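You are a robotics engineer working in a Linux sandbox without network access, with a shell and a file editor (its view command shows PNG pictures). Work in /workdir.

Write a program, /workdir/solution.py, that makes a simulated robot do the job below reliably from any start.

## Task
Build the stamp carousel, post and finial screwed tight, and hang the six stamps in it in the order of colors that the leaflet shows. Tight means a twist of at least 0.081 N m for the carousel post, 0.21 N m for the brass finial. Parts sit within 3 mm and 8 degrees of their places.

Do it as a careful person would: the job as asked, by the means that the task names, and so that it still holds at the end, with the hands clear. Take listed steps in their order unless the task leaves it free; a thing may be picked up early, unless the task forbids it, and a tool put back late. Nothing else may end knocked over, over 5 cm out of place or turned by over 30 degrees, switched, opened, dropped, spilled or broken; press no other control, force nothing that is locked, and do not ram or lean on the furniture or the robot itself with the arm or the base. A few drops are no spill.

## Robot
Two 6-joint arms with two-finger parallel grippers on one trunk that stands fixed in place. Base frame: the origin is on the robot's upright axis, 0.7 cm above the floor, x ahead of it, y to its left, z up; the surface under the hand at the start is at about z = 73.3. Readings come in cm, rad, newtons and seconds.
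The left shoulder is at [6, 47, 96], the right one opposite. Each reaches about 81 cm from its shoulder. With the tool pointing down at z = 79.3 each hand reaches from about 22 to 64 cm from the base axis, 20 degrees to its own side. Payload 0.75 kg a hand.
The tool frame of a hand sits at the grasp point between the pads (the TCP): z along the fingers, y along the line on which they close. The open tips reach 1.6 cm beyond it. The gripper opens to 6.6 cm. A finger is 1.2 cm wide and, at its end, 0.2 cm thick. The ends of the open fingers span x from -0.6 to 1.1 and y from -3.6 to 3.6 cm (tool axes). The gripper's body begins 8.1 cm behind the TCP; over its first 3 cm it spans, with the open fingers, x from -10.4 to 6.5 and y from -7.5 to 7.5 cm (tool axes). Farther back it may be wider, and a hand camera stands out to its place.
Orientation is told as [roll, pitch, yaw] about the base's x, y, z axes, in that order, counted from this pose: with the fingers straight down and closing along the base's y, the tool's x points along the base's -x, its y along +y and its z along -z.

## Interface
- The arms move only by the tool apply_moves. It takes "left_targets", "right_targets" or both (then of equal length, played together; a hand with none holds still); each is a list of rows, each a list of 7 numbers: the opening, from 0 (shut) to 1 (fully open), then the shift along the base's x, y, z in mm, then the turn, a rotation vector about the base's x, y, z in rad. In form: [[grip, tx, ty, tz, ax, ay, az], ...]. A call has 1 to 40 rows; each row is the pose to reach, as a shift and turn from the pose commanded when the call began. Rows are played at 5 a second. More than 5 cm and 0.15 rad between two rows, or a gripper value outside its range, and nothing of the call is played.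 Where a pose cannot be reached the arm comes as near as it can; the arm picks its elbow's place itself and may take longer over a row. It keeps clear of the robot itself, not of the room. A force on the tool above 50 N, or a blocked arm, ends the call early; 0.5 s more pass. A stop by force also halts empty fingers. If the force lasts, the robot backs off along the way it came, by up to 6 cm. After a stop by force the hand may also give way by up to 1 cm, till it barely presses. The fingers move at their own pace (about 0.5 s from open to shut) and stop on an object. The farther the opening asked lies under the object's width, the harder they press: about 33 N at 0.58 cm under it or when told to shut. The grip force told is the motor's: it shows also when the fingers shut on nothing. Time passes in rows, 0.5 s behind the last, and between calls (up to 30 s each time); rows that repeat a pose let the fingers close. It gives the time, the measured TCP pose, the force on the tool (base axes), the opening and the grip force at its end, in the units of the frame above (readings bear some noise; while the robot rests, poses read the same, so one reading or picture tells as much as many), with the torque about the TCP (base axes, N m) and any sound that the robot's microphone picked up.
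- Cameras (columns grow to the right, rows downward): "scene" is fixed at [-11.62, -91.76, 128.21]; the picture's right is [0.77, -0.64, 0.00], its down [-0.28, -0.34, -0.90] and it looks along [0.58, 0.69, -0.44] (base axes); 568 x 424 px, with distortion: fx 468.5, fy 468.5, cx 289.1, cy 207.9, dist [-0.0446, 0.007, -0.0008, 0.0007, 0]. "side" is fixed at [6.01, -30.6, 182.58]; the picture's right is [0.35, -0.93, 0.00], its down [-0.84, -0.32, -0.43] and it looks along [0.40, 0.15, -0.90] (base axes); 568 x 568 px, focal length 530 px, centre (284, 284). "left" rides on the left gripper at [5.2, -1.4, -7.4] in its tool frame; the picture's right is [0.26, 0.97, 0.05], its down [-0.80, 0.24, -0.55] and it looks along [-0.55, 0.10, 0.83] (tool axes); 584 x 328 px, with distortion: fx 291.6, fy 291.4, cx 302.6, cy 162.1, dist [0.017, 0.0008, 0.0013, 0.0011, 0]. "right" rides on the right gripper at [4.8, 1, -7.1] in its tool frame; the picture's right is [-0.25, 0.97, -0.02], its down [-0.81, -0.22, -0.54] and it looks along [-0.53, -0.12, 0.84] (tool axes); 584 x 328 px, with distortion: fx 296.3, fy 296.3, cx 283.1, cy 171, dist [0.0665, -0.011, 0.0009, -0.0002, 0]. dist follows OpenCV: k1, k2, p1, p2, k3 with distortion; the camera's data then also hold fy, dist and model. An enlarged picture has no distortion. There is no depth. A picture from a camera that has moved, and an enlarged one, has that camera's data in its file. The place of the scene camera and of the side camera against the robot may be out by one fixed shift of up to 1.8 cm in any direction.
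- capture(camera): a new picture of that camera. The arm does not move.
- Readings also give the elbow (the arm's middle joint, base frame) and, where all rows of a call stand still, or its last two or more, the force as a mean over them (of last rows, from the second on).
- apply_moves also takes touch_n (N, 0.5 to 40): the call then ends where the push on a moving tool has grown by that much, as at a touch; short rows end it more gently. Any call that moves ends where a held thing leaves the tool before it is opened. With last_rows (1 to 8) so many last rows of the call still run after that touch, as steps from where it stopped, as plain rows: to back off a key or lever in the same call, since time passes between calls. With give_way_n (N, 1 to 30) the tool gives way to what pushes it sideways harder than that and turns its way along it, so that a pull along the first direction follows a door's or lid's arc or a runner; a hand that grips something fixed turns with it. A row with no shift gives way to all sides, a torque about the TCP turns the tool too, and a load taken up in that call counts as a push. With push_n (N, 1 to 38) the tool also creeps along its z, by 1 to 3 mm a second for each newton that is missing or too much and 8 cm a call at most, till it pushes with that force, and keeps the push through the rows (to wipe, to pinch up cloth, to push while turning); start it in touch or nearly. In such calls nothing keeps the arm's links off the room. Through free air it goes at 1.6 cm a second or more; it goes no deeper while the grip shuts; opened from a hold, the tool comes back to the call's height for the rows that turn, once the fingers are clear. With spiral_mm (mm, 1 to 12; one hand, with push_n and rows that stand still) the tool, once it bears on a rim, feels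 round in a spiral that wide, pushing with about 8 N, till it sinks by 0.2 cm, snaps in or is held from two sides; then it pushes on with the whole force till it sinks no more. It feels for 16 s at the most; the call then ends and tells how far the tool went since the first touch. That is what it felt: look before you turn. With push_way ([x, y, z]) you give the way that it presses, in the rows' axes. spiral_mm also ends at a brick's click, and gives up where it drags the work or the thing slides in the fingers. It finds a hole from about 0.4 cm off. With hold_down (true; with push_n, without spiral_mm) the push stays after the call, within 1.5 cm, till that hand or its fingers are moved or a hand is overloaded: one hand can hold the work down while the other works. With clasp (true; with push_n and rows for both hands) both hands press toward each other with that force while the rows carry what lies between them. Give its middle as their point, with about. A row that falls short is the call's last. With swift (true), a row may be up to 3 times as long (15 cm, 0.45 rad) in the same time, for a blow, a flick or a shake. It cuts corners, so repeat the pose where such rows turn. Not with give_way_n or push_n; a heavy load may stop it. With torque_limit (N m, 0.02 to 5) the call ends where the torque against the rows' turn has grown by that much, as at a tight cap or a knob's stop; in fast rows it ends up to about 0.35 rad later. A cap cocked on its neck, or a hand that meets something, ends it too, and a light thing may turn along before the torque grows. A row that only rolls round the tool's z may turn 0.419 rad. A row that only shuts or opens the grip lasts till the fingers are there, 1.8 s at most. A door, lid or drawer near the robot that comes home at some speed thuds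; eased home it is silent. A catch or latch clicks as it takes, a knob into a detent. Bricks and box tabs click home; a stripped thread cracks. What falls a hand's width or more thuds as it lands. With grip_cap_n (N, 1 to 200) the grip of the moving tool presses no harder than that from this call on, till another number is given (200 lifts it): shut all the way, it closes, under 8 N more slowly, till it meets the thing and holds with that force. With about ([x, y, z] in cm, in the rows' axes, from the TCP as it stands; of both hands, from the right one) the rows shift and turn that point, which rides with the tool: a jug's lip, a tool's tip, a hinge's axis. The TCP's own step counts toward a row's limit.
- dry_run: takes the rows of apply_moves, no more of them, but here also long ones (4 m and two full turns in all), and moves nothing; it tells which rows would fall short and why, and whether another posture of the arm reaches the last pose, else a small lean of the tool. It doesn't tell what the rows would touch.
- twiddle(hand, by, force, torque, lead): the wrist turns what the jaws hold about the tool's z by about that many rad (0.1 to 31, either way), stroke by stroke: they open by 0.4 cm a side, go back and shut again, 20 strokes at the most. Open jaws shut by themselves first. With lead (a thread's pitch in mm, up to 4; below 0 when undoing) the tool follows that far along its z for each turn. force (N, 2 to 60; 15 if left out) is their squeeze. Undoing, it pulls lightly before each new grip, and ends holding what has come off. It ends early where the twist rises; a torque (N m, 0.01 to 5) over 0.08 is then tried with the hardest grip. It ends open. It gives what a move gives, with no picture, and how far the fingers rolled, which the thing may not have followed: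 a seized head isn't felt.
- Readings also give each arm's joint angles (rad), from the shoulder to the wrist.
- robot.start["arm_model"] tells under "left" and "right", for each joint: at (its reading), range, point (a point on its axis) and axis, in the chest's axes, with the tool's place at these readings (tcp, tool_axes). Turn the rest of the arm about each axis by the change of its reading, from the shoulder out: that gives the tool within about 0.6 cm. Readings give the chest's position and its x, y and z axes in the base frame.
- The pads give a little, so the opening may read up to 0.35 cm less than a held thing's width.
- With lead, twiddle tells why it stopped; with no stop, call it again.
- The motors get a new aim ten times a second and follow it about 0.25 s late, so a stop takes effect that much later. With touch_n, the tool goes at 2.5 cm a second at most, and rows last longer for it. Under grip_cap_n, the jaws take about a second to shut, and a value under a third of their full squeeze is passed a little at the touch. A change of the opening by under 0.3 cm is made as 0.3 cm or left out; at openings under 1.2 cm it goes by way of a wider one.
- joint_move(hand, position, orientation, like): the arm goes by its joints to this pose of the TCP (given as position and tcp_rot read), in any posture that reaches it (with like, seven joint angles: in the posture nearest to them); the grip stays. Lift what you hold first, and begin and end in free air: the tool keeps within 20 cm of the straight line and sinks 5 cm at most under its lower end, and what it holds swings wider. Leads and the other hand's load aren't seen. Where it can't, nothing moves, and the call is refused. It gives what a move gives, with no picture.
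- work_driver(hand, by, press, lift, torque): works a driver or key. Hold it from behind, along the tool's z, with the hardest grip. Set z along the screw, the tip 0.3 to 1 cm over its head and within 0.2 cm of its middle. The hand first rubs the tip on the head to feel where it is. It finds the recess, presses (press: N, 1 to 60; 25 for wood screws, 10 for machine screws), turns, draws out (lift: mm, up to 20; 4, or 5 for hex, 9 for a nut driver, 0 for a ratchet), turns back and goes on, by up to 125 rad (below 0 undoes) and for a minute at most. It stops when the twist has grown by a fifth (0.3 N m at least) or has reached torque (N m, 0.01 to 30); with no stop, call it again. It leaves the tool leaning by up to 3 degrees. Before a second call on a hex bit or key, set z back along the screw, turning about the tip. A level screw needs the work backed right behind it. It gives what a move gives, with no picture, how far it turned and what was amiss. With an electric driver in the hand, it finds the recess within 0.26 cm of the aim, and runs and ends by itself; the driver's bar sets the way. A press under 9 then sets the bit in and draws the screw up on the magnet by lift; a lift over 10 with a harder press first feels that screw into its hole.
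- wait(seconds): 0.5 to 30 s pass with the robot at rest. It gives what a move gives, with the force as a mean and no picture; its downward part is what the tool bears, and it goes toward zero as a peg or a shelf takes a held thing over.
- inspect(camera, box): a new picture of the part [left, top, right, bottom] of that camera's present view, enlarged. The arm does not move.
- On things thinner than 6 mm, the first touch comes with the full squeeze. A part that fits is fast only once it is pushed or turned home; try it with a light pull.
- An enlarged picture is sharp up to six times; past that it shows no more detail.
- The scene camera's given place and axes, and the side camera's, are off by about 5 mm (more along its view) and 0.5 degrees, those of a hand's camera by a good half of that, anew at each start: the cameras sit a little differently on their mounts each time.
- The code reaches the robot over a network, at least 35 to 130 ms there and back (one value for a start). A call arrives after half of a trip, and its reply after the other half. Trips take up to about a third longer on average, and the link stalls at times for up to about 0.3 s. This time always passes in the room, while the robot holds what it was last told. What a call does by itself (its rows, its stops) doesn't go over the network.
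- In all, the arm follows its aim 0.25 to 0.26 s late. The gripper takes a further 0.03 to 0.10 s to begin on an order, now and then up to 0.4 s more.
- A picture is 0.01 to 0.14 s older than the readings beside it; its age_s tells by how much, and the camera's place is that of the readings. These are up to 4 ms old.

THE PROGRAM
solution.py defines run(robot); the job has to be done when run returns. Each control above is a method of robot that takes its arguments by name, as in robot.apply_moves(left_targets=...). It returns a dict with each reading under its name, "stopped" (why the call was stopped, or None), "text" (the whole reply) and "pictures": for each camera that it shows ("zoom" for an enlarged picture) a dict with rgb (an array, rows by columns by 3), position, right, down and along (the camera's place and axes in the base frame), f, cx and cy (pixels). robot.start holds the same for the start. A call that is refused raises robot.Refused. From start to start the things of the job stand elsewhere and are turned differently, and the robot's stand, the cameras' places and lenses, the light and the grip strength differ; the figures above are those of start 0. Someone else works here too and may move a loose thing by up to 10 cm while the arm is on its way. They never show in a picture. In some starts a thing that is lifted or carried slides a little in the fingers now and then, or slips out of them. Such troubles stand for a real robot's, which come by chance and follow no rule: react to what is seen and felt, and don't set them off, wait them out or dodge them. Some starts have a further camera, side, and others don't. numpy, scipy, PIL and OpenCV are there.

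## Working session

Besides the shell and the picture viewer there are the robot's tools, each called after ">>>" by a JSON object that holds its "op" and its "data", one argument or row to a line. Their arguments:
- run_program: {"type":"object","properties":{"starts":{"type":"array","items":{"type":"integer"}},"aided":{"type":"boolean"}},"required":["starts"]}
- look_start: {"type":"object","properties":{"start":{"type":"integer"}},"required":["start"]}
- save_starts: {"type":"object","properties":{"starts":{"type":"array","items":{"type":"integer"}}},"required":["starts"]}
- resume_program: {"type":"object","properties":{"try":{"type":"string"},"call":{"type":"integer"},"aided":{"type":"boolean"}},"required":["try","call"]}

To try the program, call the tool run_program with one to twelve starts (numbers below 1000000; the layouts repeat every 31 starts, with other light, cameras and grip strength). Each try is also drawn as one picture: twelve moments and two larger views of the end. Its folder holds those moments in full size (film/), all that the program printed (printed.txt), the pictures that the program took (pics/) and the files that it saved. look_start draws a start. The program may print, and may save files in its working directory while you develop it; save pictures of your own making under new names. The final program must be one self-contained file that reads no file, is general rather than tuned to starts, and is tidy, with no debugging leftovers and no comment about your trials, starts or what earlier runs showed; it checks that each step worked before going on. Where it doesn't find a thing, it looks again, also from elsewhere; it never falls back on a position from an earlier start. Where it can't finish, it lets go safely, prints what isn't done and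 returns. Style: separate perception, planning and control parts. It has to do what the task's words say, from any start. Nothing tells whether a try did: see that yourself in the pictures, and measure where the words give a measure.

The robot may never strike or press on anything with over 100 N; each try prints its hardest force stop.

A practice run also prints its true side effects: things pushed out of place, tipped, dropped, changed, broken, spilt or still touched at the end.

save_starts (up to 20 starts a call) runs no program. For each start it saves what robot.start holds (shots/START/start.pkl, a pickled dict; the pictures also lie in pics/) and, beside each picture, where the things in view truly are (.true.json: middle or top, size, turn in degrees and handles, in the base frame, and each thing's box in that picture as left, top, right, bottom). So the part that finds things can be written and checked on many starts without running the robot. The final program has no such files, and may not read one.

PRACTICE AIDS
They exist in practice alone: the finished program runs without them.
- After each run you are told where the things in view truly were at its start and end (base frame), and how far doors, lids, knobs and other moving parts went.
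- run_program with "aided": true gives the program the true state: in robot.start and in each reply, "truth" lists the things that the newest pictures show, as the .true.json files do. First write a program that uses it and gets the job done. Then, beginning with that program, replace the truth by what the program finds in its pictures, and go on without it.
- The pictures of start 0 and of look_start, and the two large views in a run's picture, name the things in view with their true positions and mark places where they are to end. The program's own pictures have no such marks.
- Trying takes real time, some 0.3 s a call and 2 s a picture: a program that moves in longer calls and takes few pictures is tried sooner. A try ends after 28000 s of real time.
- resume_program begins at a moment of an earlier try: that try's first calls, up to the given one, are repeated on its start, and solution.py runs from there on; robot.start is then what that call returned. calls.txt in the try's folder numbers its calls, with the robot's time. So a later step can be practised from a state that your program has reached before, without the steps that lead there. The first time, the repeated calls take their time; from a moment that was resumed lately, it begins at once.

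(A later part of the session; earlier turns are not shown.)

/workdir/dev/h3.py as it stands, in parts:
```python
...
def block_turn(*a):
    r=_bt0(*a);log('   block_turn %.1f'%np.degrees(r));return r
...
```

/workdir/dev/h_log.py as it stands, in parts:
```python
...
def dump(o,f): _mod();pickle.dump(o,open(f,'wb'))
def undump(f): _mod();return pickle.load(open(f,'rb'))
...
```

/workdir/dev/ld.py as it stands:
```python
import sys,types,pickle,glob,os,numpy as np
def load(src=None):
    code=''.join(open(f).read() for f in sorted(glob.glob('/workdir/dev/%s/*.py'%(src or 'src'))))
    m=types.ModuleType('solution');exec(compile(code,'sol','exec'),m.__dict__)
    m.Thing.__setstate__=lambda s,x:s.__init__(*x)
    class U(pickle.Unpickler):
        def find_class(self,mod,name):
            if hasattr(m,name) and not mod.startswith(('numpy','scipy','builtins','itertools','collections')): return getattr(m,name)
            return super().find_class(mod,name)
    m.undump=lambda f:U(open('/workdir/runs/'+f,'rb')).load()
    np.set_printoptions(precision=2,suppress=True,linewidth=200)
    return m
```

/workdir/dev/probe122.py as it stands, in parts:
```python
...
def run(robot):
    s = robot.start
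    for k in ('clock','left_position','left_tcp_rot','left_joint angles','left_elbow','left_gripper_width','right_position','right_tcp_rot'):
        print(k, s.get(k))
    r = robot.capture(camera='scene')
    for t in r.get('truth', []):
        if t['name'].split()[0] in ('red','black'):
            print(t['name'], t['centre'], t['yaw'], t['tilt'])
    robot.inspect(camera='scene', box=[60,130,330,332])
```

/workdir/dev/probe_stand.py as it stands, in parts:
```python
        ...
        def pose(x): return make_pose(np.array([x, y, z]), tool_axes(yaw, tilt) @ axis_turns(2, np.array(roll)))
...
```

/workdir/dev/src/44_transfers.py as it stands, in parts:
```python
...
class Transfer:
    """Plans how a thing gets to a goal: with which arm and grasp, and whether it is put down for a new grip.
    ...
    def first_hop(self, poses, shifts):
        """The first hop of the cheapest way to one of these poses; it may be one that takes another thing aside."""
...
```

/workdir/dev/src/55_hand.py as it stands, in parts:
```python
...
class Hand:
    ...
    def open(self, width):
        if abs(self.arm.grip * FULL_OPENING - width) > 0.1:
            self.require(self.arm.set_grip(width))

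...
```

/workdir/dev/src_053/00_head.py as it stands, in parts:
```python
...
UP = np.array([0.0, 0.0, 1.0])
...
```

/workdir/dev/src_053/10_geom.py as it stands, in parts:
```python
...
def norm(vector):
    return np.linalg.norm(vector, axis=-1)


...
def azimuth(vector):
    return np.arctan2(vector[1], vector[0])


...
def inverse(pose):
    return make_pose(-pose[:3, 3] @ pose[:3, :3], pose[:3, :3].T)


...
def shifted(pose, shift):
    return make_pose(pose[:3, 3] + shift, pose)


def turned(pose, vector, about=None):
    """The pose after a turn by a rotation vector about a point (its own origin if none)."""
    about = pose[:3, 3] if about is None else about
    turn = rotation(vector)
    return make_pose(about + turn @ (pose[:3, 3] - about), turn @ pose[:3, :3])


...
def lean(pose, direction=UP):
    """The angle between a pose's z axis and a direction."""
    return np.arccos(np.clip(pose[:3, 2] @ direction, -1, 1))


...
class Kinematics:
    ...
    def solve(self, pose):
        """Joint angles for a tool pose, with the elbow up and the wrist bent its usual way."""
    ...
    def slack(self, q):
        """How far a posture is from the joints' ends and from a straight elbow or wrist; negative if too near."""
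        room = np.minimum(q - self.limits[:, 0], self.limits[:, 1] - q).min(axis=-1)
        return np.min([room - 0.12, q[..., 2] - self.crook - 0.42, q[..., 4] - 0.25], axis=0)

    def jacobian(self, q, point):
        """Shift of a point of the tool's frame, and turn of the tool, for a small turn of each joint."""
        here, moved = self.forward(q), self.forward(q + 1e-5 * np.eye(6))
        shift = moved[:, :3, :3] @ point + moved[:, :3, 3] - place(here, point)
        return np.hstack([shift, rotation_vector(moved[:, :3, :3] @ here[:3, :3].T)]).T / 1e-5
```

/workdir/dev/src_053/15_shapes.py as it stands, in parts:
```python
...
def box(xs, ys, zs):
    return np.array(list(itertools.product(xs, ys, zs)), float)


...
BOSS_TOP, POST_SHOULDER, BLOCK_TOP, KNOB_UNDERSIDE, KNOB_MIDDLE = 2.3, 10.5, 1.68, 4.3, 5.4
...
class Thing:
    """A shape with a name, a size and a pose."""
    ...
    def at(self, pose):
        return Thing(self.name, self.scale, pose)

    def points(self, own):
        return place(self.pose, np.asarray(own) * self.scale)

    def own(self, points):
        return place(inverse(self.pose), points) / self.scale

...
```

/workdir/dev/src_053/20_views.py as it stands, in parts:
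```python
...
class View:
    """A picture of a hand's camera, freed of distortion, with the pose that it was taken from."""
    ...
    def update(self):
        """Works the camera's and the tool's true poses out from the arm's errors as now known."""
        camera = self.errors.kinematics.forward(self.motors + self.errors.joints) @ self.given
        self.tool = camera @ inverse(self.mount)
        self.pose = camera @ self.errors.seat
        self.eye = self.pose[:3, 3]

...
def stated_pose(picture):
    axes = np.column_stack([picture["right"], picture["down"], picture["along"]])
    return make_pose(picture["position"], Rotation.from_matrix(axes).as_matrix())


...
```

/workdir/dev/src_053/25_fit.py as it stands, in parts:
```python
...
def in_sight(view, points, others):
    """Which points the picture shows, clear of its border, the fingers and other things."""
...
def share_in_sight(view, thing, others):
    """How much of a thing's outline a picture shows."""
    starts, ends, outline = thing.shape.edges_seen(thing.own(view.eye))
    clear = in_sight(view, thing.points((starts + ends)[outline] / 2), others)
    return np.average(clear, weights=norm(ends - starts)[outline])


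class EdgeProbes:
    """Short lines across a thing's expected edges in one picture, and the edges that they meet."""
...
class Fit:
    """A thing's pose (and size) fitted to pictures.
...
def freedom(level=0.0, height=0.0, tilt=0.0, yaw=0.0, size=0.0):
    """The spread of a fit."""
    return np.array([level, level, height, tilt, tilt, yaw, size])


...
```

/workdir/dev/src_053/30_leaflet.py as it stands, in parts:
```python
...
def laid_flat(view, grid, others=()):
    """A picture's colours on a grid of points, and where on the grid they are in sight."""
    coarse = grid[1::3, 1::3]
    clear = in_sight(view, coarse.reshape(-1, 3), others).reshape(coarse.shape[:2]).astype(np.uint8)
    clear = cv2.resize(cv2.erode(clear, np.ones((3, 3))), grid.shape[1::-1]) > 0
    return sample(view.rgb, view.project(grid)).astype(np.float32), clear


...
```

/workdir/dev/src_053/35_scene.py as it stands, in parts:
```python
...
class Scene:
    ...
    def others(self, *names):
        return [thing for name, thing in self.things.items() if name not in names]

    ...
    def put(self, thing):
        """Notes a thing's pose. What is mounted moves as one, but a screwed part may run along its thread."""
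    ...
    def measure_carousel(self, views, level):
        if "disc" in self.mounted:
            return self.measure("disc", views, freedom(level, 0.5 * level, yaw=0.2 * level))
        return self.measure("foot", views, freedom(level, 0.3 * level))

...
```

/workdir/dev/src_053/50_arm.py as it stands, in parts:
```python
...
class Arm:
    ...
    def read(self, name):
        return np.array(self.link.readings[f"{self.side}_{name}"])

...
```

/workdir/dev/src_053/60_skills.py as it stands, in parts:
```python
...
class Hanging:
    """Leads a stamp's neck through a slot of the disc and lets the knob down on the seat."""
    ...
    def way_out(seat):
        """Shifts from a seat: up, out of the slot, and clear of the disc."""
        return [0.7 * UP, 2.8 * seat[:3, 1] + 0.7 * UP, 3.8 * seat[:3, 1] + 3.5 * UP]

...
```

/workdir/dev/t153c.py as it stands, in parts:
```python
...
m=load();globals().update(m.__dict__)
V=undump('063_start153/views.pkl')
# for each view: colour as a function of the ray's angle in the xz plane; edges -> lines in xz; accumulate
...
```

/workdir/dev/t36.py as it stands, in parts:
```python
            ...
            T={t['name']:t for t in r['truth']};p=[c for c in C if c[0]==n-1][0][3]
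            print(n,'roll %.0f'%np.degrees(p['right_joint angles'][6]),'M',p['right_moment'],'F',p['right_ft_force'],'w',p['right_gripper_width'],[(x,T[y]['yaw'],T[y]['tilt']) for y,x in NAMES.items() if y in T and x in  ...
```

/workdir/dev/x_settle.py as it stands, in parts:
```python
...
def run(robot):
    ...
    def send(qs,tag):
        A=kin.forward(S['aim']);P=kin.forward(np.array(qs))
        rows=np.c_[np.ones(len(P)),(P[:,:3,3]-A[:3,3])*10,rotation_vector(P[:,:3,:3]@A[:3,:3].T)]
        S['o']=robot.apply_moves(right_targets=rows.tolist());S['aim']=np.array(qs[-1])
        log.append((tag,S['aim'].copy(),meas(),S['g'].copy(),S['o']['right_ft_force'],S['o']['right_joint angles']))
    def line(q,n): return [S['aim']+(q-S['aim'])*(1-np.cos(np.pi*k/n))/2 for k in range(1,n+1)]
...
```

>>> {"op": "resume_program", "data": {
  "try": "063_start153",
  "call": 1,
  "aided": true
}}

```text
start 153: the program ran to its end; ended at 13 s after 68 calls; force stops 0; side effects: none; picture: runs/065_start153/film.png
truly, at the start (base frame, cm): carousel foot middle [40.2, -6.2, 75.5], turned 174.0 degrees; stamp holder disc middle [45.7, -31.9, 75.2], turned -127.0 degrees; white office stamp middle [32.9, 30.0, 77.8], turned -52.0 degrees; yellow office stamp middle [27.8, 20.4, 77.8], turned -147.0 degrees; green office stamp middle [29.2, 6.4, 77.2], turned -72.0 degrees; blue office stamp middle [26.8, 30.7, 77.8], turned -68.0 degrees; red office stamp middle [40.0, 9.9, 77.8], turned 6.0 degrees; black office stamp middle [19.5, 18.6, 77.2], turned -145.0 degrees; carousel post middle [37.3, -38.4, 80.5], turned -105.0 degrees; brass finial middle [32.1, -54.3, 75.5], turned 109.0 degrees; carousel leaflet middle [63.5, -7.3, 87.3], turned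 -86.0 degrees; stamp board middle [36.5, 20.9, 74.3], turned -88.0 degrees
truly, at the end (base frame, cm): carousel foot middle [40.2, -6.2, 75.5], turned 174.0 degrees; stamp holder disc middle [45.7, -31.9, 75.2], turned -127.0 degrees; white office stamp middle [32.9, 30.0, 77.8], turned -52.0 degrees; yellow office stamp middle [27.8, 20.4, 77.8], turned -147.0 degrees; green office stamp middle [29.2, 6.4, 77.2], turned -72.0 degrees; blue office stamp middle [26.8, 30.7, 77.8], turned -68.0 degrees; red office stamp middle [40.0, 9.9, 77.8], turned 6.0 degrees; black office stamp middle [19.5, 18.6, 77.2], turned -145.0 degrees; carousel post middle [37.3, -38.4, 80.5], turned -105.0 degrees; brass finial middle [32.1, -54.3, 75.5], turned 109.0 degrees; carousel leaflet middle [63.5, -7.3, 87.3], turned -86.0 degrees; stamp board middle [36.5, 20.9, 74.3], turned -88.0 degrees
left hand would fall short: row 3 (row 3: the arm would meet the robot's body; short by 4.6 cm and 0.0 rad; no clear posture reaches the last pose from here)
(19, 80, -2.6, 0.75, 0) x 20.0 min [17.4 20.4 94.2] low [17.8 20.2 78.9]
(19, 84, -2.6, 0.75, 0) x 20.0 min [17.4 20.4 98.2] low [17.8 20.2 82.9]
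(19, 88, -2.6, 0.75, 0) x 10.2 min [  7.6  20.4 102.2] low [ 8.  20.2 86.9]
(19, 77, -2.6, 0.75, 0) x 19.6 min [17.1 20.4 91.2] low [17.5 20.2 75.9]
(19, 80, -1.57, 0, 0) x 21.9 min [14.3 20.9 89.7] low [14.3 20.9 89.7]
(19, 80, 0, 0, 0) x 19.5 min [ 14.8  17.  101. ] low [16.5 16.4 84.5]
(19, 80, -2.8, 0, 0) x 20.8 min [ 9.8 17.7 93.8] low [ 9.8 17.7 89.4]
(19, 80, -2.6, 0.4, 1.57) x 20.8 min [16.3 18.5 89.6] low [16.3 18.5 89.6]
(5, 80, -1.57, 0, 0) x 21.9 min [14.3  6.9 89.7] low [14.3  6.9 89.7]
```

```bash
cd /workdir/dev; cp final_053.py ../solution.py
```

```text
(no output)
```

View /workdir/view/beam.png

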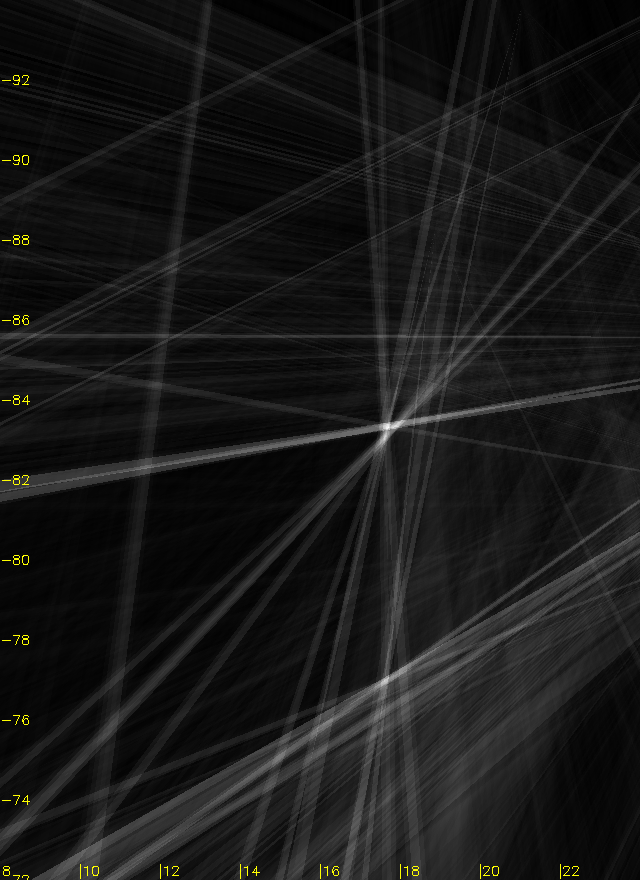

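```bash
cd /workdir/dev; awk -F'[][]' '$2>=186 && $2<=204' ../runs/063_start147/log.txt | sed 's/  */ /g' | cut -c1-200; cat > t147.py <<'E'
from ld import *
import json,time
m=load();globals().update(m.__dict__)
start,calls=undump('063_start147/calls.pkl')
for n,name,k,r in calls:
    if 195<=n<=203: print(n,name,r.get('right_position'),r.get('right_gripper_width'),r.get('right_ft_force'),[(t['name'][9:],t['centre'],t['yaw'],t['tilt']) for t in r.get('truth',[]) if t['name'] in('carousel foot','carousel post')])
job,T=undump('063_start147/ck_1145.pkl');sc=job.scene
for a in job.arms: a.tried.clear()
seat=sc.seat(job.seats['red']);poses=[seat,turned(seat,np.pi*UP)]
hop=Transfer(sc,job.arms,sc.things['red']).first_hop(poses,Hanging.way_out(seat));print(hop.cost,hop.side,hop.goal[:3,3])
for d in (0,0.1,0.3,0.6):
    t=sc.put(sc.things['red'].at(shifted(hop.goal,[d*.7,d*.7,0])))
    h=Transfer(sc,job.arms,t).first_hop(poses,Hanging.way_out(seat));k=job.hands[h.side].arm.kinematics
    print(d,h.cost,h.side,h.final,k.slack(k.solve(t.pose@h.grasp)),k.solve(t.pose@h.grasp))
E
python3 t147.py; grep "fit .* red" ../runs/063_start147/log.txt | awk -F'[][]' '$2>1160 && $2<1200' | sed 's/  */ /g' | cut -c1-140
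```

```text
[186] move err [-0.4 -1.3 -0.7] right p[ 45.9 -10.7 86.79] lean[-0.18 -0.24] F[-1.9 -0.5 4.2] M[-0.13 0.29 0.02] w1.71 g30
[190] settle True 4 [0.3 0.3 1.2]
[191] bear 5.0 moved [-1.7 0.1 -4.7] right p[ 45.81 -10.53 86.51] lean[-0.75 -0.24] F[-5.1 -4.2 8.7] M[-0.02 0. -0.01] w1.71 g30
[195] turn False moved [-1.4 1.1 -0.1] 2 2 0 3 [ 1.6 1. 11. ] foo[45.5, -10.2, 75.1]/-109/0 pos[45.3, -10.1, 83.0]/-175/1
[197] fit q0.71 s0.9 post p[ 45.51 -10.53 76.78] lean[0.84 0.55] yaw-105 s0.995 d [-0.2 -0.4 -0.4] vsT [ 3 -4 2] Tyaw -175 tilt 1
[197] in hand [-0.06 -0.01 2.43] [ 0.4 -0.3 -57.3] w 1.68
[197] fit q0.76 s0.4 foot p[ 45.85 -10.59 73.81] lean[0. 0.] yaw-0 s0.995 d [ 0. 0.3 -0. ] vsT [ 3 -4 3] Tyaw -109 tilt 0
[197] MOUTH [-3.4 0.3 -0.9] foo[45.5, -10.2, 75.1]/-109/0 pos[45.3, -10.1, 83.0]/-175/1
[198] reply apply_moves {} {'stopped': 'stopped in row 13 (right hand): the held thing left the tool; the commanded pose is now the measured one'}
[198] TROUBLE the right arm stopped: stopped in row 13 (right hand): the held thing left the tool; the commanded pose is now the measured one
[201] go right [-0.09 -0.39 2.03 0. 1.4 -0. ] [-2. -0.2 -1.2]
[203] go left [-0.21 -0.27 1.96 -0. 1.76 -0. ] [ 2.5 -0.6 -1.1]
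195 apply_moves [45.3, -10.05, 86.35] 1.68 [1.6, 1.0, 11.0] [('foot', [45.5, -10.2, 75.1], -109.0, 0), ('post', [45.3, -10.1, 83.0], -175.0, 1)]
196 wait [45.3, -10.05, 86.35] 1.68 [2.0, 2.4, 10.6] [('foot', [45.5, -10.2, 75.1], -109.0, 0), ('post', [45.3, -10.1, 83.0], -175.0, 1)]
197 capture None None None [('foot', [45.5, -10.2, 75.1], -109.0, 0), ('post', [45.3, -10.1, 83.0], -175.0, 1)]
198 apply_moves [45.34, -10.27, 85.49] 0.0 [0.1, 1.2, 0.6] [('foot', [43.1, -10.8, 75.1], -66.0, 0), ('post', [43.0, -10.8, 82.8], -98.0, 0)]
199 wait [45.34, -10.27, 85.49] 0.0 [0.4, 0.3, 2.0] [('foot', [43.1, -10.8, 75.1], -66.0, 0), ('post', [43.1, -10.8, 82.8], -98.0, 0)]
200 wait [45.34, -10.27, 85.49] 0.0 [0.7, 1.6, 0.2] [('foot', [43.1, -10.8, 75.1], -66.0, 0), ('post', [43.0, -10.8, 82.8], -98.0, 0)]
201 apply_moves [31.78, -48.91, 103.85] 0.0 [11.8, 0.9, 3.4] [('foot', [43.0, -10.8, 75.1], -66.0, 0), ('post', [43.0, -10.8, 82.8], -99.0, 0)]
202 apply_moves [31.74, -48.88, 103.81] 0.0 [9.8, 0.2, 4.5] [('foot', [43.0, -10.8, 75.1], -66.0, 0), ('post', [43.0, -10.8, 82.8], -99.0, 0)]
203 apply_moves [31.74, -48.88, 103.81] 0.0 [10.3, -0.2, 4.3] [('foot', [43.0, -10.8, 75.1], -66.0, 0), ('post', [43.0, -10.8, 82.8], -99.0, 0)]
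9.48215065782826 left [49.6   4.2  73.61]
0 5.467206372551436 right True 0.0076192580507680185 [ 0.98  1.09  0.74 -0.48  0.9   0.94]
0.1 5.388982562411624 right True 0.0016387011309900723 [ 0.97  1.1   0.73 -0.48  0.9   0.94]
0.3 4.436801134571402 right True 0.07638554480166271 [ 0.93  1.03  0.88 -0.34  0.72  0.61]
0.6 4.113668576075817 right True 0.06171355083430419 [ 0.93  1.04  0.85 -0.34  0.73  0.6 ]
[1161] fit q0.70 s0.9 red p[49.59 4.22 78.7 ] lean[-0.22 0.32] yaw90 s0.995 d [ 0. 0. -0.1] vsT [ 5 -4 -1] Tyaw -90 tilt 1
[1172] fit q0.65 s0.9 red p[50.05 3.91 73.52] lean[-0.08 0.08] yaw91 s0.995 d [ 1.4 -0.2 -1.3] vsT [ 5 -3 0] Tyaw -89 tilt 0
[1176] fit q0.76 s1.9 red p[50.05 3.91 73.54] lean[ 0.56 -0.17] yaw91 s0.995 d [ 0.3 -0.1 0.2] vsT [ 6 -3 0] Tyaw -89 tilt 0
[1180] fit q0.71 s0.9 red p[50.12 3.76 78.68] lean[ 0.75 -0. ] yaw91 s0.995 d [ 0.6 -0.2 0.2] vsT [ 6 -3 -1] Tyaw -89 tilt 0
[1183] fit q0.72 s0.9 red p[49.61 4.2 78.43] lean[ 0.3 -0.11] yaw90 s0.995 d [-0.1 -0. 0.1] vsT [ 6 -3 0] Tyaw -90 tilt 0
[1195] fit q0.74 s0.8 red p[49.82 3.8 73.49] lean[ 0.39 -0.67] yaw90 s0.995 d [-0.5 -2.6 -1.4] vsT [ 5 -5 -1] Tyaw -89 tilt 0
[1199] fit q0.73 s1.6 red p[49.78 3.87 73.55] lean[ 0.43 -0.69] yaw90 s0.995 d [-0.3 0.7 0.6] vsT [ 5 -5 0] Tyaw -89 tilt 0
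```

```bash
cd /workdir/dev; cat > t147r.py <<'E'
from ld import *
import json,time
m=load();globals().update(m.__dict__)
job,T=undump('063_start147/ck_1062.pkl');sc=job.scene
def view(n,run='062_start147'):
    f=glob.glob('/workdir/runs/%s/pics/%03d_*.json'%(run,n))[0];side=f.split('_')[-1][:-5];arm=job.hands[side].arm
    p=json.load(open(f));p['rgb']=cv2.imread(f[:-4]+'png')[...,::-1]
    return View(p,arm.errors,arm.kinematics.solve(stated_pose(p)@inverse(arm.mount)),arm.mount,6.6)
d=sc.things['disc'];print(d.pose[:3,3],np.degrees(azimuth(d.pose[:3,0])),job.seats)
sc.put(d.at(turned(shifted(d.pose,[44.4-42.1,-10.0+10.5,0]),np.radians(17)*UP)))
sc.measure_carousel([view(738)],0.6);d=sc.things['disc'];print(d.pose[:3,3],np.degrees(azimuth(d.pose[:3,0])))
num=job.seats['green'];L=[]
for n in (775,800,826,926,948,976,1144,1169,1197,1294):
    v=view(n);sc.measure_carousel([v],0.4)
    st=sc.things['green'].at(sc.seat(num));oth=sc.others('green')
    pr=EdgeProbes(v,st,oth,60);mo=norm(pr.jacobian[:,5])*np.sqrt(pr.share/max(len(pr.points),1))
    xs,ys=np.arange(-1.9,1.9,0.03),np.arange(-0.8,0.8,0.03)+1.2*np.sign(st.own(v.eye)[1])
    im,mask=laid_flat(v,st.points(box(xs,ys,[BLOCK_TOP])).reshape(len(xs),-1,3),oth)
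    print(n,'worth %.2f'%(mo*min(share_in_sight(v,sc.things['disc'],sc.others('disc')),.45)-1.5-0.5*lean(v.tool,-UP)),'eye',st.own(v.eye),'mask %.2f edge %.2f'%(mask.mean(),mask[:,22:30].mean()),'turn',np.degrees(block_turn(v,st,oth)))
    L.append(cv2.resize(np.vstack([im,im*mask[...,None]]).astype(np.uint8)[...,::-1],None,fx=2,fy=2))
cv2.imwrite('../view/bt.png',np.hstack(L))
E
python3 t147r.py; sed -n '/^def laid_flat/,/^def masked/p' src/*.py; sed -n '/^def share_in_sight/,/^$/p' src/*.py
```

```text
[ 42.57 -10.85  86.64] 69.08590073244086 {'green': 1, 'yellow': 2, 'red': 3, 'black': 4, 'white': 5, 'blue': 0}
[ 44.59 -10.61  86.61] 92.60694720950119
775 worth 3.15 eye [ 4.73  3.06 19.06] mask 0.40 edge 0.03 turn 12.5
800 worth 3.77 eye [ 5.    3.24 19.07] mask 0.45 edge 0.05 turn 12.000000000000002
826 worth 3.41 eye [ 4.55  3.14 19.1 ] mask 0.40 edge 0.03 turn 10.0
926 worth 3.88 eye [ 4.81  3.36 18.96] mask 0.45 edge 0.05 turn 10.5
948 worth 3.83 eye [ 4.77  3.32 19.21] mask 0.45 edge 0.05 turn 10.5
976 worth 3.83 eye [ 4.69  3.31 19.22] mask 0.45 edge 0.05 turn 9.0
1144 worth 3.91 eye [ 4.97  3.25 19.06] mask 0.45 edge 0.05 turn 9.0
1169 worth 3.87 eye [ 4.7   3.28 19.1 ] mask 0.45 edge 0.05 turn 9.5
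1197 worth 3.98 eye [-1.93  5.14 20.17] mask 0.55 edge 0.73 turn 11.0
1294 worth 3.35 eye [-2.07  5.05 20.21] mask 0.55 edge 0.73 turn 12.5
def laid_flat(view, grid, others=()):
    """A picture's colours on a grid of points, and where on the grid they are in sight."""
    coarse = grid[1::3, 1::3]
    clear = in_sight(view, coarse.reshape(-1, 3), others).reshape(coarse.shape[:2]).astype(np.uint8)
    clear = cv2.resize(cv2.erode(clear, np.ones((3, 3))), grid.shape[1::-1]) > 0
    return sample(view.rgb, view.project(grid)).astype(np.float32), clear


def masked_median(images, masks):
def share_in_sight(view, thing, others):
    """How much of a thing's outline a picture shows."""
    starts, ends, outline = thing.shape.edges_seen(thing.own(view.eye))
    clear = in_sight(view, thing.points((starts + ends)[outline] / 2), others)
    return np.average(clear, weights=norm(ends - starts)[outline])
```

View /workdir/view/bt.png

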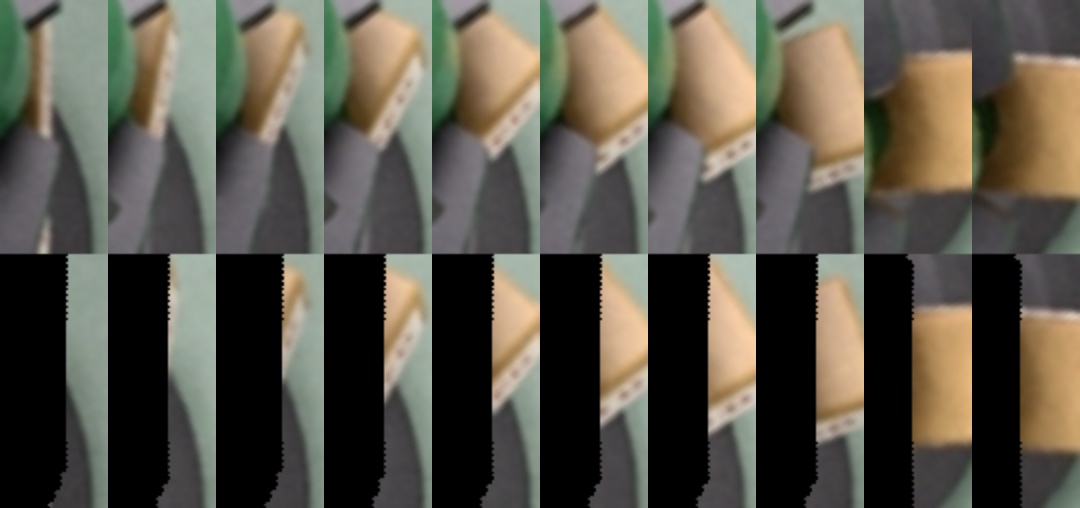

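```bash
cd /workdir/dev; grep -n '"stamp": Shape' -A4 src/15_shapes.py; grep -n "^BLOCK_TOP\|SEAT_RADIUS,\|SEAT_RADIUS =" src/*.py; sed -n '/^def in_sight/,/^def share/p' src/*.py; sed -n '/^class Fit/,/    def _improve/p' src/25_fit.py; cat > mkrev.py <<'E'
from ld import *
import re,json
m=load();globals().update(m.__dict__)
R=[]
for run in ('063_start147','063_start153','063_start184','063_start178'):
    V={v.number:v for v in undump(run+'/views.pkl')}
    last=sorted(glob.glob('../runs/%s/ck_*.pkl'%run),key=lambda f:int(f[:-4].split('_')[-1]))[-1]
    job,T=undump(last[8:]);txt=open('../runs/%s/log.txt'%run).read();hung=set()
    for n,yaw in re.findall(r'\[(\d+)\]\s+SITS .* yaw (-?\d+)',txt):
        v=V[int(n)];name=v.fits[-1].name;hung.add(name)
        disc=[f for f in v.fits if f.name=='disc'][0];sc=job.scene;sc.put(disc)
        oth=[(t.name,t.scale,t.pose.copy()) for t in sc.others(name,'leaflet') if t.kind!='stamp' or t.name in hung]
        v.fits=[];R.append((run,int(n),v.__dict__|{'errors':None},(name,disc.scale,sc.seat(job.seats[name])),oth,int(yaw)))
    del V
job,T=undump('063_start147/ck_1062.pkl');sc=job.scene
def view(n,run='062_start147'):
    f=glob.glob('/workdir/runs/%s/pics/%03d_*.json'%(run,n))[0];side=f.split('_')[-1][:-5];arm=job.hands[side].arm
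    p=json.load(open(f));p['rgb']=cv2.imread(f[:-4]+'png')[...,::-1]
    return View(p,arm.errors,arm.kinematics.solve(stated_pose(p)@inverse(arm.mount)),arm.mount,6.6)
d=sc.things['disc'];sc.put(d.at(turned(shifted(d.pose,[2.3,.5,0]),np.radians(17)*UP)));sc.measure_carousel([view(738)],0.6)
for n,yaw in zip((775,800,826,926,948,976,1144,1169,1197,1294),(0,-12,-24,-34,-45,-56,-65,-75,-88,80)):
    v=view(n);sc.measure_carousel([v],0.4)
    R.append(('062_147',n,v.__dict__|{'errors':None},('green',d.scale,sc.seat(1)),[(t.name,t.scale,t.pose.copy()) for t in sc.others('green','leaflet')],yaw))
pickle.dump(R,open('/workdir/dev/reviews.pkl','wb'));print(len(R))
E
python3 mkrev.py; ls -la reviews.pkl; cat > trev.py <<'E'
from ld import *
m=load();globals().update(m.__dict__)
for run,n,vd,st,oth,yaw in pickle.load(open('reviews.pkl','rb')):
    v=View.__new__(View);v.__dict__.update(vd);st=Thing(*st);oth=[Thing(*o) for o in oth]
    e=in_sight(v,st.points(box(np.linspace(-1.8,1.8,10),np.array([1.0,1.4])*np.sign(st.own(v.eye)[1]),[BLOCK_TOP])),oth).mean()
    ev=[]
    for a in np.radians(np.arange(0,180,30)):
        f=Fit(st.at(turned(st.pose,a*UP)),[v],freedom(0.1,0.05,yaw=0.15),oth,count=70).solve();ev.append(f.quality)
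    print(run[-3:],n,st.name[:3],'edge %.2f'%e,'true',yaw,'bt %.1f'%np.degrees(block_turn(v,st,oth)),np.array(ev))
E
python3 trev.py
```

```text
120:    "stamp": Shape(slab(4.36, 1.96, 0.32, BLOCK_TOP), lathe((0.5, 2.2), (0.5, KNOB_UNDERSIDE)), KNOB,
121-                   faint=[slab(4.2, 1.8, 0, 0.3), slab(3.9, 2.0, 0.45, 1.55), lathe((0.8, 1.7), (0.5, 2.2))]),
122-    "knob": Shape(KNOB),
123-    "leaflet": Shape(loft([(-15, 0), (-5.3, -16.7), (15, 0)], [(1, z) for z in np.linspace(0, 42, 22)])),
124-}
src/15_shapes.py:99:SEAT_RADIUS, DISC_RADIUS, PLATE_TOP, HUB_TOP = 5.2, 6.8, 0.4, 1.6
def in_sight(view, points, others):
    """Which points the picture shows, clear of its border, the fingers and other things."""
    pixels = view.project(points)
    clear = ((pixels > 4) & (pixels < view.size - 5)).all(axis=1)
    to_tool = inverse(view.tool)
    hand = hand_solid(round(view.opening, 1))
    clear[clear] = ~hand.hides(place(to_tool, view.eye), place(to_tool, points[clear]), 0.12)
    for other in [*others, *view.carried]:
        if np.any(norm(np.cross(unit(points - view.eye), other.middle - view.eye)) < other.reach + 0.5):
            clear[clear] = ~other.hides(view.eye, points[clear], 0.08)
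    return clear


def edge_points(view, thing, count):
    """Points spread over the edges that a thing shows, the edges' way in the picture, and which are on its outline."""
    starts, ends, outline = thing.shape.edges_seen(thing.own(view.eye))
    starts, ends = thing.points(starts), thing.points(ends)
    spans = view.project(ends) - view.project(starts)
    way = np.r_[0, np.cumsum(norm(unit(ends - view.eye) - unit(starts - view.eye)))]
    stations = np.interp((np.arange(count) + 0.5) / count * way[-1], way, np.arange(len(way)))
    edge = stations.astype(int)
    points = starts[edge] + (stations - edge)[:, None] * (ends - starts)[edge]
    bare = ~thing.hides(view.eye, points, -0.04)
    return points[bare], unit(spans[edge[bare]]), outline[edge[bare]]


def share_in_sight(view, thing, others):
class Fit:
    """A thing's pose (and size) fitted to pictures.

    `spread` tells how far the guess may be out: three shifts and three turns in `axes`, and the size.
    `quality` is the share of the outline in sight that lies on edges, `seen` how many whole outlines are in sight.
    `gone` tells that the newest picture should show the thing there and does not.
    """

    VIEW_ERROR = 0.05
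    SHARES = (1.0, 0.4, 0.12, 0.04)     # of the spread, over which one round after the other searches

    def __init__(self, guess, views, spread, others=(), axes=np.eye(3), count=160):
        self.thing, self.views, self.others, self.count = guess.at(guess.pose), views, others, count
        self.basis = np.eye(7)
        self.basis[:3, :3] = self.basis[3:6, 3:6] = axes[:3, :3]
        self.basis *= spread
        self.moved = np.zeros(7)
        self.quality, self.seen, self.gone = 0.0, 0.0, False

    @property
    def evidence(self):
        return self.quality * self.seen / (self.seen + 0.4)

    @property
    def convincing(self):
        return self.quality > 0.25 and self.seen > 0.02 and not self.gone

    def solve(self, shares=SHARES):
        dice = np.random.default_rng(0)
        for share in shares:
            probes = [EdgeProbes(view, self.thing, self.others, self.count) for view in self.views
                      if any(view.shows(point, -self.thing.reach / 2) for point in self.thing.skin[::25])]
            probes = [own for own in probes if len(own.points) >= 8]
            if not probes:
                self.quality = self.seen = 0.0
                break
            self._improve(probes, share, dice)
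        return self

    def _improve(self, probes, share, dice):
59
-rw-r--r-- 1 agent agent 34052957 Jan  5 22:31 reviews.pkl
147 1061 gre edge 0.40 true 1 bt 0.0 [0.83 0.78 0.79 0.72 0.66 0.72]
147 1144 yel edge 0.60 true 5 bt 4.5 [0.81 0.72 0.85 0.61 0.64 0.64]
147 1426 red edge 1.00 true 2 bt 2.5 [0.89 0.74 0.62 0.57 0.58 0.67]
147 1460 bla edge 0.45 true -1 bt 0.0 [0.63 0.57 0.66 0.6  0.62 0.46]
147 1497 whi edge 0.85 true -1 bt 0.0 [0.82 0.82 0.79 0.83 0.79 0.62]
147 1535 blu edge 1.00 true 0 bt 1.0 [0.94 0.58 0.61 0.56 0.54 0.49]
147 1568 gre edge 1.00 true 1 bt 1.0 [0.84 0.75 0.74 0.6  0.68 0.72]
147 1571 yel edge 1.00 true 5 bt 5.0 [0.92 0.66 0.63 0.6  0.59 0.64]
147 1574 red edge 0.80 true 2 bt 3.0 [0.9  0.78 0.8  0.67 0.78 0.67]
147 1577 bla edge 1.00 true -1 bt -1.0 [0.58 0.6  0.42 0.42 0.57 0.46]
147 1580 whi edge 0.80 true -1 bt -0.5 [0.82 0.8  0.76 0.9  0.77 0.6 ]
147 1584 blu edge 0.70 true 0 bt 0.0 [0.88 0.78 0.75 0.93 0.76 0.7 ]
153 744 gre edge 1.00 true 1 bt 1.0 [0.81 0.59 0.55 0.44 0.47 0.51]
153 812 yel edge 1.00 true 1 bt 0.0 [0.98 0.64 0.68 0.6  0.72 0.74]
153 880 whi edge 1.00 true 0 bt 0.0 [0.96 0.69 0.71 0.66 0.69 0.73]
153 1120 bla edge 1.00 true 0 bt 0.0 [0.75 0.54 0.55 0.57 0.52 0.44]
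153 1157 red edge 1.00 true 0 bt 0.0 [0.84 0.43 0.43 0.42 0.56 0.49]
153 1197 blu edge 1.00 true 0 bt 1.0 [0.89 0.63 0.75 0.59 0.57 0.72]
153 1231 gre edge 1.00 true 1 bt 0.0 [0.87 0.51 0.55 0.45 0.43 0.62]
153 1234 yel edge 0.90 true 0 bt 0.0 [0.96 0.76 0.89 0.73 0.78 0.68]
153 1237 whi edge 1.00 true 0 bt 0.0 [0.95 0.7  0.79 0.69 0.67 0.76]
153 1240 bla edge 1.00 true 0 bt 0.0 [0.83 0.58 0.57 0.62 0.47 0.41]
153 1245 red edge 0.60 true 0 bt 0.0 [0.92 0.78 0.84 0.84 0.7  0.79]
153 1249 blu edge 1.00 true 1 bt 0.0 [0.93 0.58 0.59 0.59 0.57 0.66]
184 867 gre edge 1.00 true 0 bt 0.0 [0.84 0.44 0.41 0.44 0.4  0.35]
184 905 yel edge 1.00 true 0 bt 0.0 [0.97 0.64 0.62 0.59 0.56 0.58]
184 943 whi edge 0.60 true 0 bt 0.0 [0.79 0.92 0.73 0.89 0.8  0.69]
184 1008 bla edge 0.65 true 0 bt 0.0 [0.41 0.42 0.7  0.58 0.51 0.48]
184 1049 red edge 1.00 true -1 bt 0.0 [0.92 0.64 0.65 0.59 0.6  0.73]
184 1090 blu edge 0.70 true 0 bt 0.0 [0.94 0.7  0.66 0.7  0.67 0.58]
184 1165 gre edge 1.00 true 1 bt 0.0 [0.84 0.54 0.6  0.46 0.54 0.56]
184 1168 yel edge 1.00 true 1 bt 0.0 [0.88 0.58 0.62 0.52 0.54 0.62]
184 1171 whi edge 1.00 true 1 bt 0.0 [0.94 0.7  0.64 0.63 0.61 0.67]
184 1174 bla edge 1.00 true 0 bt 0.0 [0.56 0.59 0.5  0.38 0.49 0.57]
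184 1178 red edge 1.00 true -1 bt -1.0 [0.91 0.66 0.59 0.54 0.6  0.58]
184 1181 blu edge 1.00 true 0 bt 0.0 [0.8  0.54 0.57 0.45 0.59 0.55]
178 919 gre edge 0.95 true 1 bt 1.0 [0.84 0.73 0.77 0.68 0.64 0.74]
178 954 yel edge 1.00 true 0 bt 0.0 [0.91 0.69 0.65 0.69 0.63 0.62]
178 993 red edge 1.00 true -1 bt 0.0 [0.92 0.55 0.48 0.47 0.46 0.51]
178 1027 bla edge 1.00 true 2 bt 1.5 [0.65 0.32 0.28 0.23 0.26 0.51]
178 1115 whi edge 0.85 true -5 bt -6.0 [0.85 0.77 0.71 0.63 0.68 0.68]
178 1147 whi edge 0.80 true -1 bt -1.0 [0.9  0.76 0.71 0.68 0.67 0.73]
178 1211 blu edge 1.00 true 3 bt 3.0 [0.76 0.57 0.47 0.5  0.53 0.52]
178 1240 gre edge 1.00 true 2 bt 1.5 [0.87 0.61 0.65 0.67 0.68 0.68]
178 1243 yel edge 0.85 true 0 bt 0.0 [0.93 0.69 0.59 0.68 0.64 0.65]
178 1248 red edge 1.00 true 0 bt 0.0 [0.84 0.63 0.61 0.55 0.53 0.51]
178 1252 bla edge 1.00 true 2 bt 1.0 [0.62 0.46 0.27 0.2  0.42 0.54]
178 1255 whi edge 0.60 true -1 bt 0.0 [0.9  0.74 0.73 0.66 0.72 0.72]
178 1258 blu edge 0.95 true 3 bt 2.5 [0.83 0.51 0.48 0.52 0.55 0.55]
147 775 gre edge 0.50 true 0 bt 12.5 [0.76 0.61 0.55 0.56 0.52 0.52]
147 800 gre edge 0.55 true -12 bt 12.0 [0.59 0.46 0.5  0.53 0.51 0.48]
147 826 gre edge 0.50 true -24 bt 10.0 [0.6  0.54 0.48 0.4  0.54 0.48]
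147 926 gre edge 0.55 true -34 bt 10.5 [0.74 0.47 0.53 0.54 0.66 0.77]
147 948 gre edge 0.55 true -45 bt 10.5 [0.72 0.48 0.58 0.59 0.47 0.69]
147 976 gre edge 0.55 true -56 bt 9.0 [0.78 0.48 0.48 0.46 0.71 0.57]
147 1144 gre edge 0.55 true -65 bt 9.0 [0.86 0.6  0.49 0.47 0.77 0.49]
147 1169 gre edge 0.55 true -75 bt 9.5 [0.7  0.48 0.53 0.45 0.6  0.63]
147 1197 gre edge 1.00 true -88 bt 11.0 [0.71 0.69 0.62 0.86 0.63 0.63]
147 1294 gre edge 0.55 true 80 bt 12.5 [0.61 0.71 0.59 0.78 0.58 0.54]
```

```bash
cd /workdir; ls; ls dev dev/src; wc -l dev/src/*; cat dev/build.sh; cat dev/resume.txt
```

```text
__pycache__
dev
pics
runs
shots
solution.py
start0
view
dev:
_sol.py
base0.py
build.sh
chk.py
cr.py
e.py
e1.py
e2.py
e3.py
e4.py
ed.py
fb.py
final_053.py
final_062.py
fitk.py
fitk2.py
fric.py
h2.py
h3.py
h_back.py
h_drop.py
h_dry.py
h_foot.py
h_log.py
h_mess.py
h_one.py
h_topple.py
h_wrist.py
h_yaw.py
ld.py
leafpose.py
lg.sh
mkrev.py
mont.py
nsteps.txt
pick.py
probe122.py
probe_stand.py
resume.txt
reviews.pkl
s2.py
sheet.py
sm.sh
src
src_053
src_bak8
stiff.py
stiff2.py
summ.py
t1.py
t10.py
t11.py
t12.py
t122.py
t122b.py
t122c.py
t13.py
t14.py
t147.py
t147r.py
t15.py
t153.py
t153b.py
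t153c.py
t16.py
t17.py
t18.py
t2.py
t20.py
t21.py
t22.py
t23.py
t24.py
t25.py
t26.py
t27.py
t28.py
t29.py
t3.py
t30.py
t31.py
t32.py
t33.py
t34.py
t35.py
t36.py
t37.py
t38.py
t39.py
t4.py
t40.py
t41.py
t5.py
t6.py
t7.py
t8.py
t9.py
t_cal.py
tmpl.py
trev.py
util.py
vw.py
x0.py
x1.py
x2.py
x3.py
x4.py
x5.py
x6.py
x7.py
x_common.py
x_geo.py
x_settle.py
xm.sh

dev/src:
00_head.py
10_geom.py
15_shapes.py
20_views.py
25_fit.py
30_leaflet.py
35_scene.py
40_plan.py
42_viewpoints.py
44_transfers.py
50_arm.py
55_hand.py
60_skills.py
70_job.py
    43 dev/src/00_head.py
   159 dev/src/10_geom.py
   173 dev/src/15_shapes.py
   210 dev/src/20_views.py
   199 dev/src/25_fit.py
    65 dev/src/30_leaflet.py
   428 dev/src/35_scene.py
    79 dev/src/40_plan.py
    48 dev/src/42_viewpoints.py
   293 dev/src/44_transfers.py
   201 dev/src/50_arm.py
   227 dev/src/55_hand.py
   281 dev/src/60_skills.py
   225 dev/src/70_job.py
  2631 total
#!/bin/bash
# usage: build.sh [extra files appended]
cd /workdir/dev; cat src/*.py "$@" > /workdir/solution.py; python3 -m py_compile /workdir/solution.py && wc -l /workdir/solution.py
```

```bash
cd /workdir/dev; cat src/40_plan.py
```

```text
# ======================================================================================
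# Planning: free ways for an arm
# ======================================================================================

def hand_points(kinematics, posture, opening=FULL_OPENING):
    """Points all over a hand and its forearm, for the other arm to keep away from."""
    corners = np.vstack([hand_solid(opening).corners, HAND_CAMERA.corners]).reshape(-1, 4, 3)
    pairs = (corners[:, None] + corners[:, :, None]).reshape(-1, 3) / 2
    forearm = np.linspace(*kinematics.elbow_and_wrist(posture), 10)[:, None] + box(*[(-2, 2)] * 3)
    return np.vstack([place(kinematics.forward(posture), np.unique(pairs, axis=0)), forearm.reshape(-1, 3)])


class Planner:
    """Clearances and routes for one arm with its fingers at one opening; `load` is posed in the tool frame."""

    MARGIN, LEAST_MARGIN = 2.5, 0.8
    STAND_FRONT, STAND_TOP = 16.0, 94.0

    def __init__(self, kinematics, obstacles, floor, opening=FULL_OPENING, load=None):
        self.kinematics, self.obstacles, self.floor, self.load = kinematics, obstacles, floor, load
        self.solids = (hand_solid(round(opening, 1)), HAND_CAMERA)
        self.corners = np.vstack([solid.corners for solid in self.solids] + ([load.skin] if load else []))

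    def clearance(self, posture):
        pose = self.kinematics.forward(posture)
        corners = place(pose, self.corners)
        gaps = [6.0, (corners[:, 2] + (self.corners[:, 2] > 0)).min() - self.floor,
                np.maximum(corners[:, 0] - self.STAND_FRONT, corners[:, 2] - self.STAND_TOP).min()]
        if len(self.obstacles):
            elbow, wrist = self.kinematics.elbow_and_wrist(posture)
            shares = np.clip((self.obstacles - elbow) @ (wrist - elbow) / self.kinematics.forearm ** 2, 0, 1)
            gaps.append(norm(self.obstacles - elbow - shares[:, None] * (wrist - elbow)).min() - 4.0)
            near = place(inverse(pose), self.obstacles)
            near = near[((near > self.corners.min(axis=0) - 4) & (near < self.corners.max(axis=0) + 4)).all(axis=1)]
            if len(near):
                gaps += [solid.distance(near).min() for solid in self.solids]
                if self.load:
                    gaps.append(self.load.shape.solid.distance(self.load.own(near)).min())
        return min(gaps)

    def allows(self, posture, margin):
        return self.kinematics.slack(posture) > 0 and self.clearance(posture) > margin

    def route(self, start, goal):
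        """The shortest of some arched ways between two postures that is free; None if none is."""
        first, last = (self.clearance(posture) - 0.2 for posture in (start, goal))
        for margin, roundabout in ((self.MARGIN, False), (self.LEAST_MARGIN, False), (self.LEAST_MARGIN, True)):
            ways = [self._chain([start, *rise, *fall[::-1], goal]) for rise, fall
                    in itertools.product(self._exits(start, roundabout), self._exits(goal, roundabout))]
            for way in sorted(ways, key=len):
                tools = self.kinematics.forward(way)[:, :3, 3]
                needed = np.minimum(first + 0.25 * np.maximum(0, norm(tools - tools[0]) - 3),
                                    last + 0.25 * np.maximum(0, norm(tools - tools[-1]) - 3))
                order = np.argsort(np.arange(len(way)) % 7, kind="stable")
                if all(self.clearance(way[k]) >= min(needed[k], margin) for k in order):
                    return way[1:]
        return None

    def _exits(self, posture, roundabout):
        """Ways to leave a posture: directly, upward, backward, drawn in toward the shoulder; else also sideways."""
        pose = self.kinematics.forward(posture)
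        back, inward = -pose[:3, 2], unit((self.kinematics.shoulder - pose[:3, 3]) * [1, 1, 0])
        ways = [[4 * UP], [9 * UP], [15 * UP], [22 * UP], [8 * UP + 8 * inward], [7 * back, 7 * back + 12 * UP],
                [6 * UP, 8 * UP + 16 * inward], [12 * UP, 18 * UP + 14 * inward]]
        exits = [[]]
        if roundabout:
            asides = [2 * UP + size * np.cross(UP, inward) for size in (-16, -8, 8, 16)]
            ways += [[aside + 3 * inward, aside + 4 * UP + 18 * inward] for aside in asides]
            exits += [[posture - angle * np.eye(6)[1]] for angle in (0.15, 0.3)]
        exits += [list(self.kinematics.solve(np.array([shifted(pose, shift) for shift in way]))) for way in ways]
        return [way for way in exits if all(self.kinematics.slack(own) > -0.05 for own in way)]

    def _chain(self, postures):
        chain = [postures[0]]
        for a, b in zip(postures, postures[1:]):
            chain += list(np.linspace(a, b, 2 + int(norm((b - a) * [50, 50, 35, 20, 20, 10]) / 1.5))[1:])
        return np.array(chain)
```

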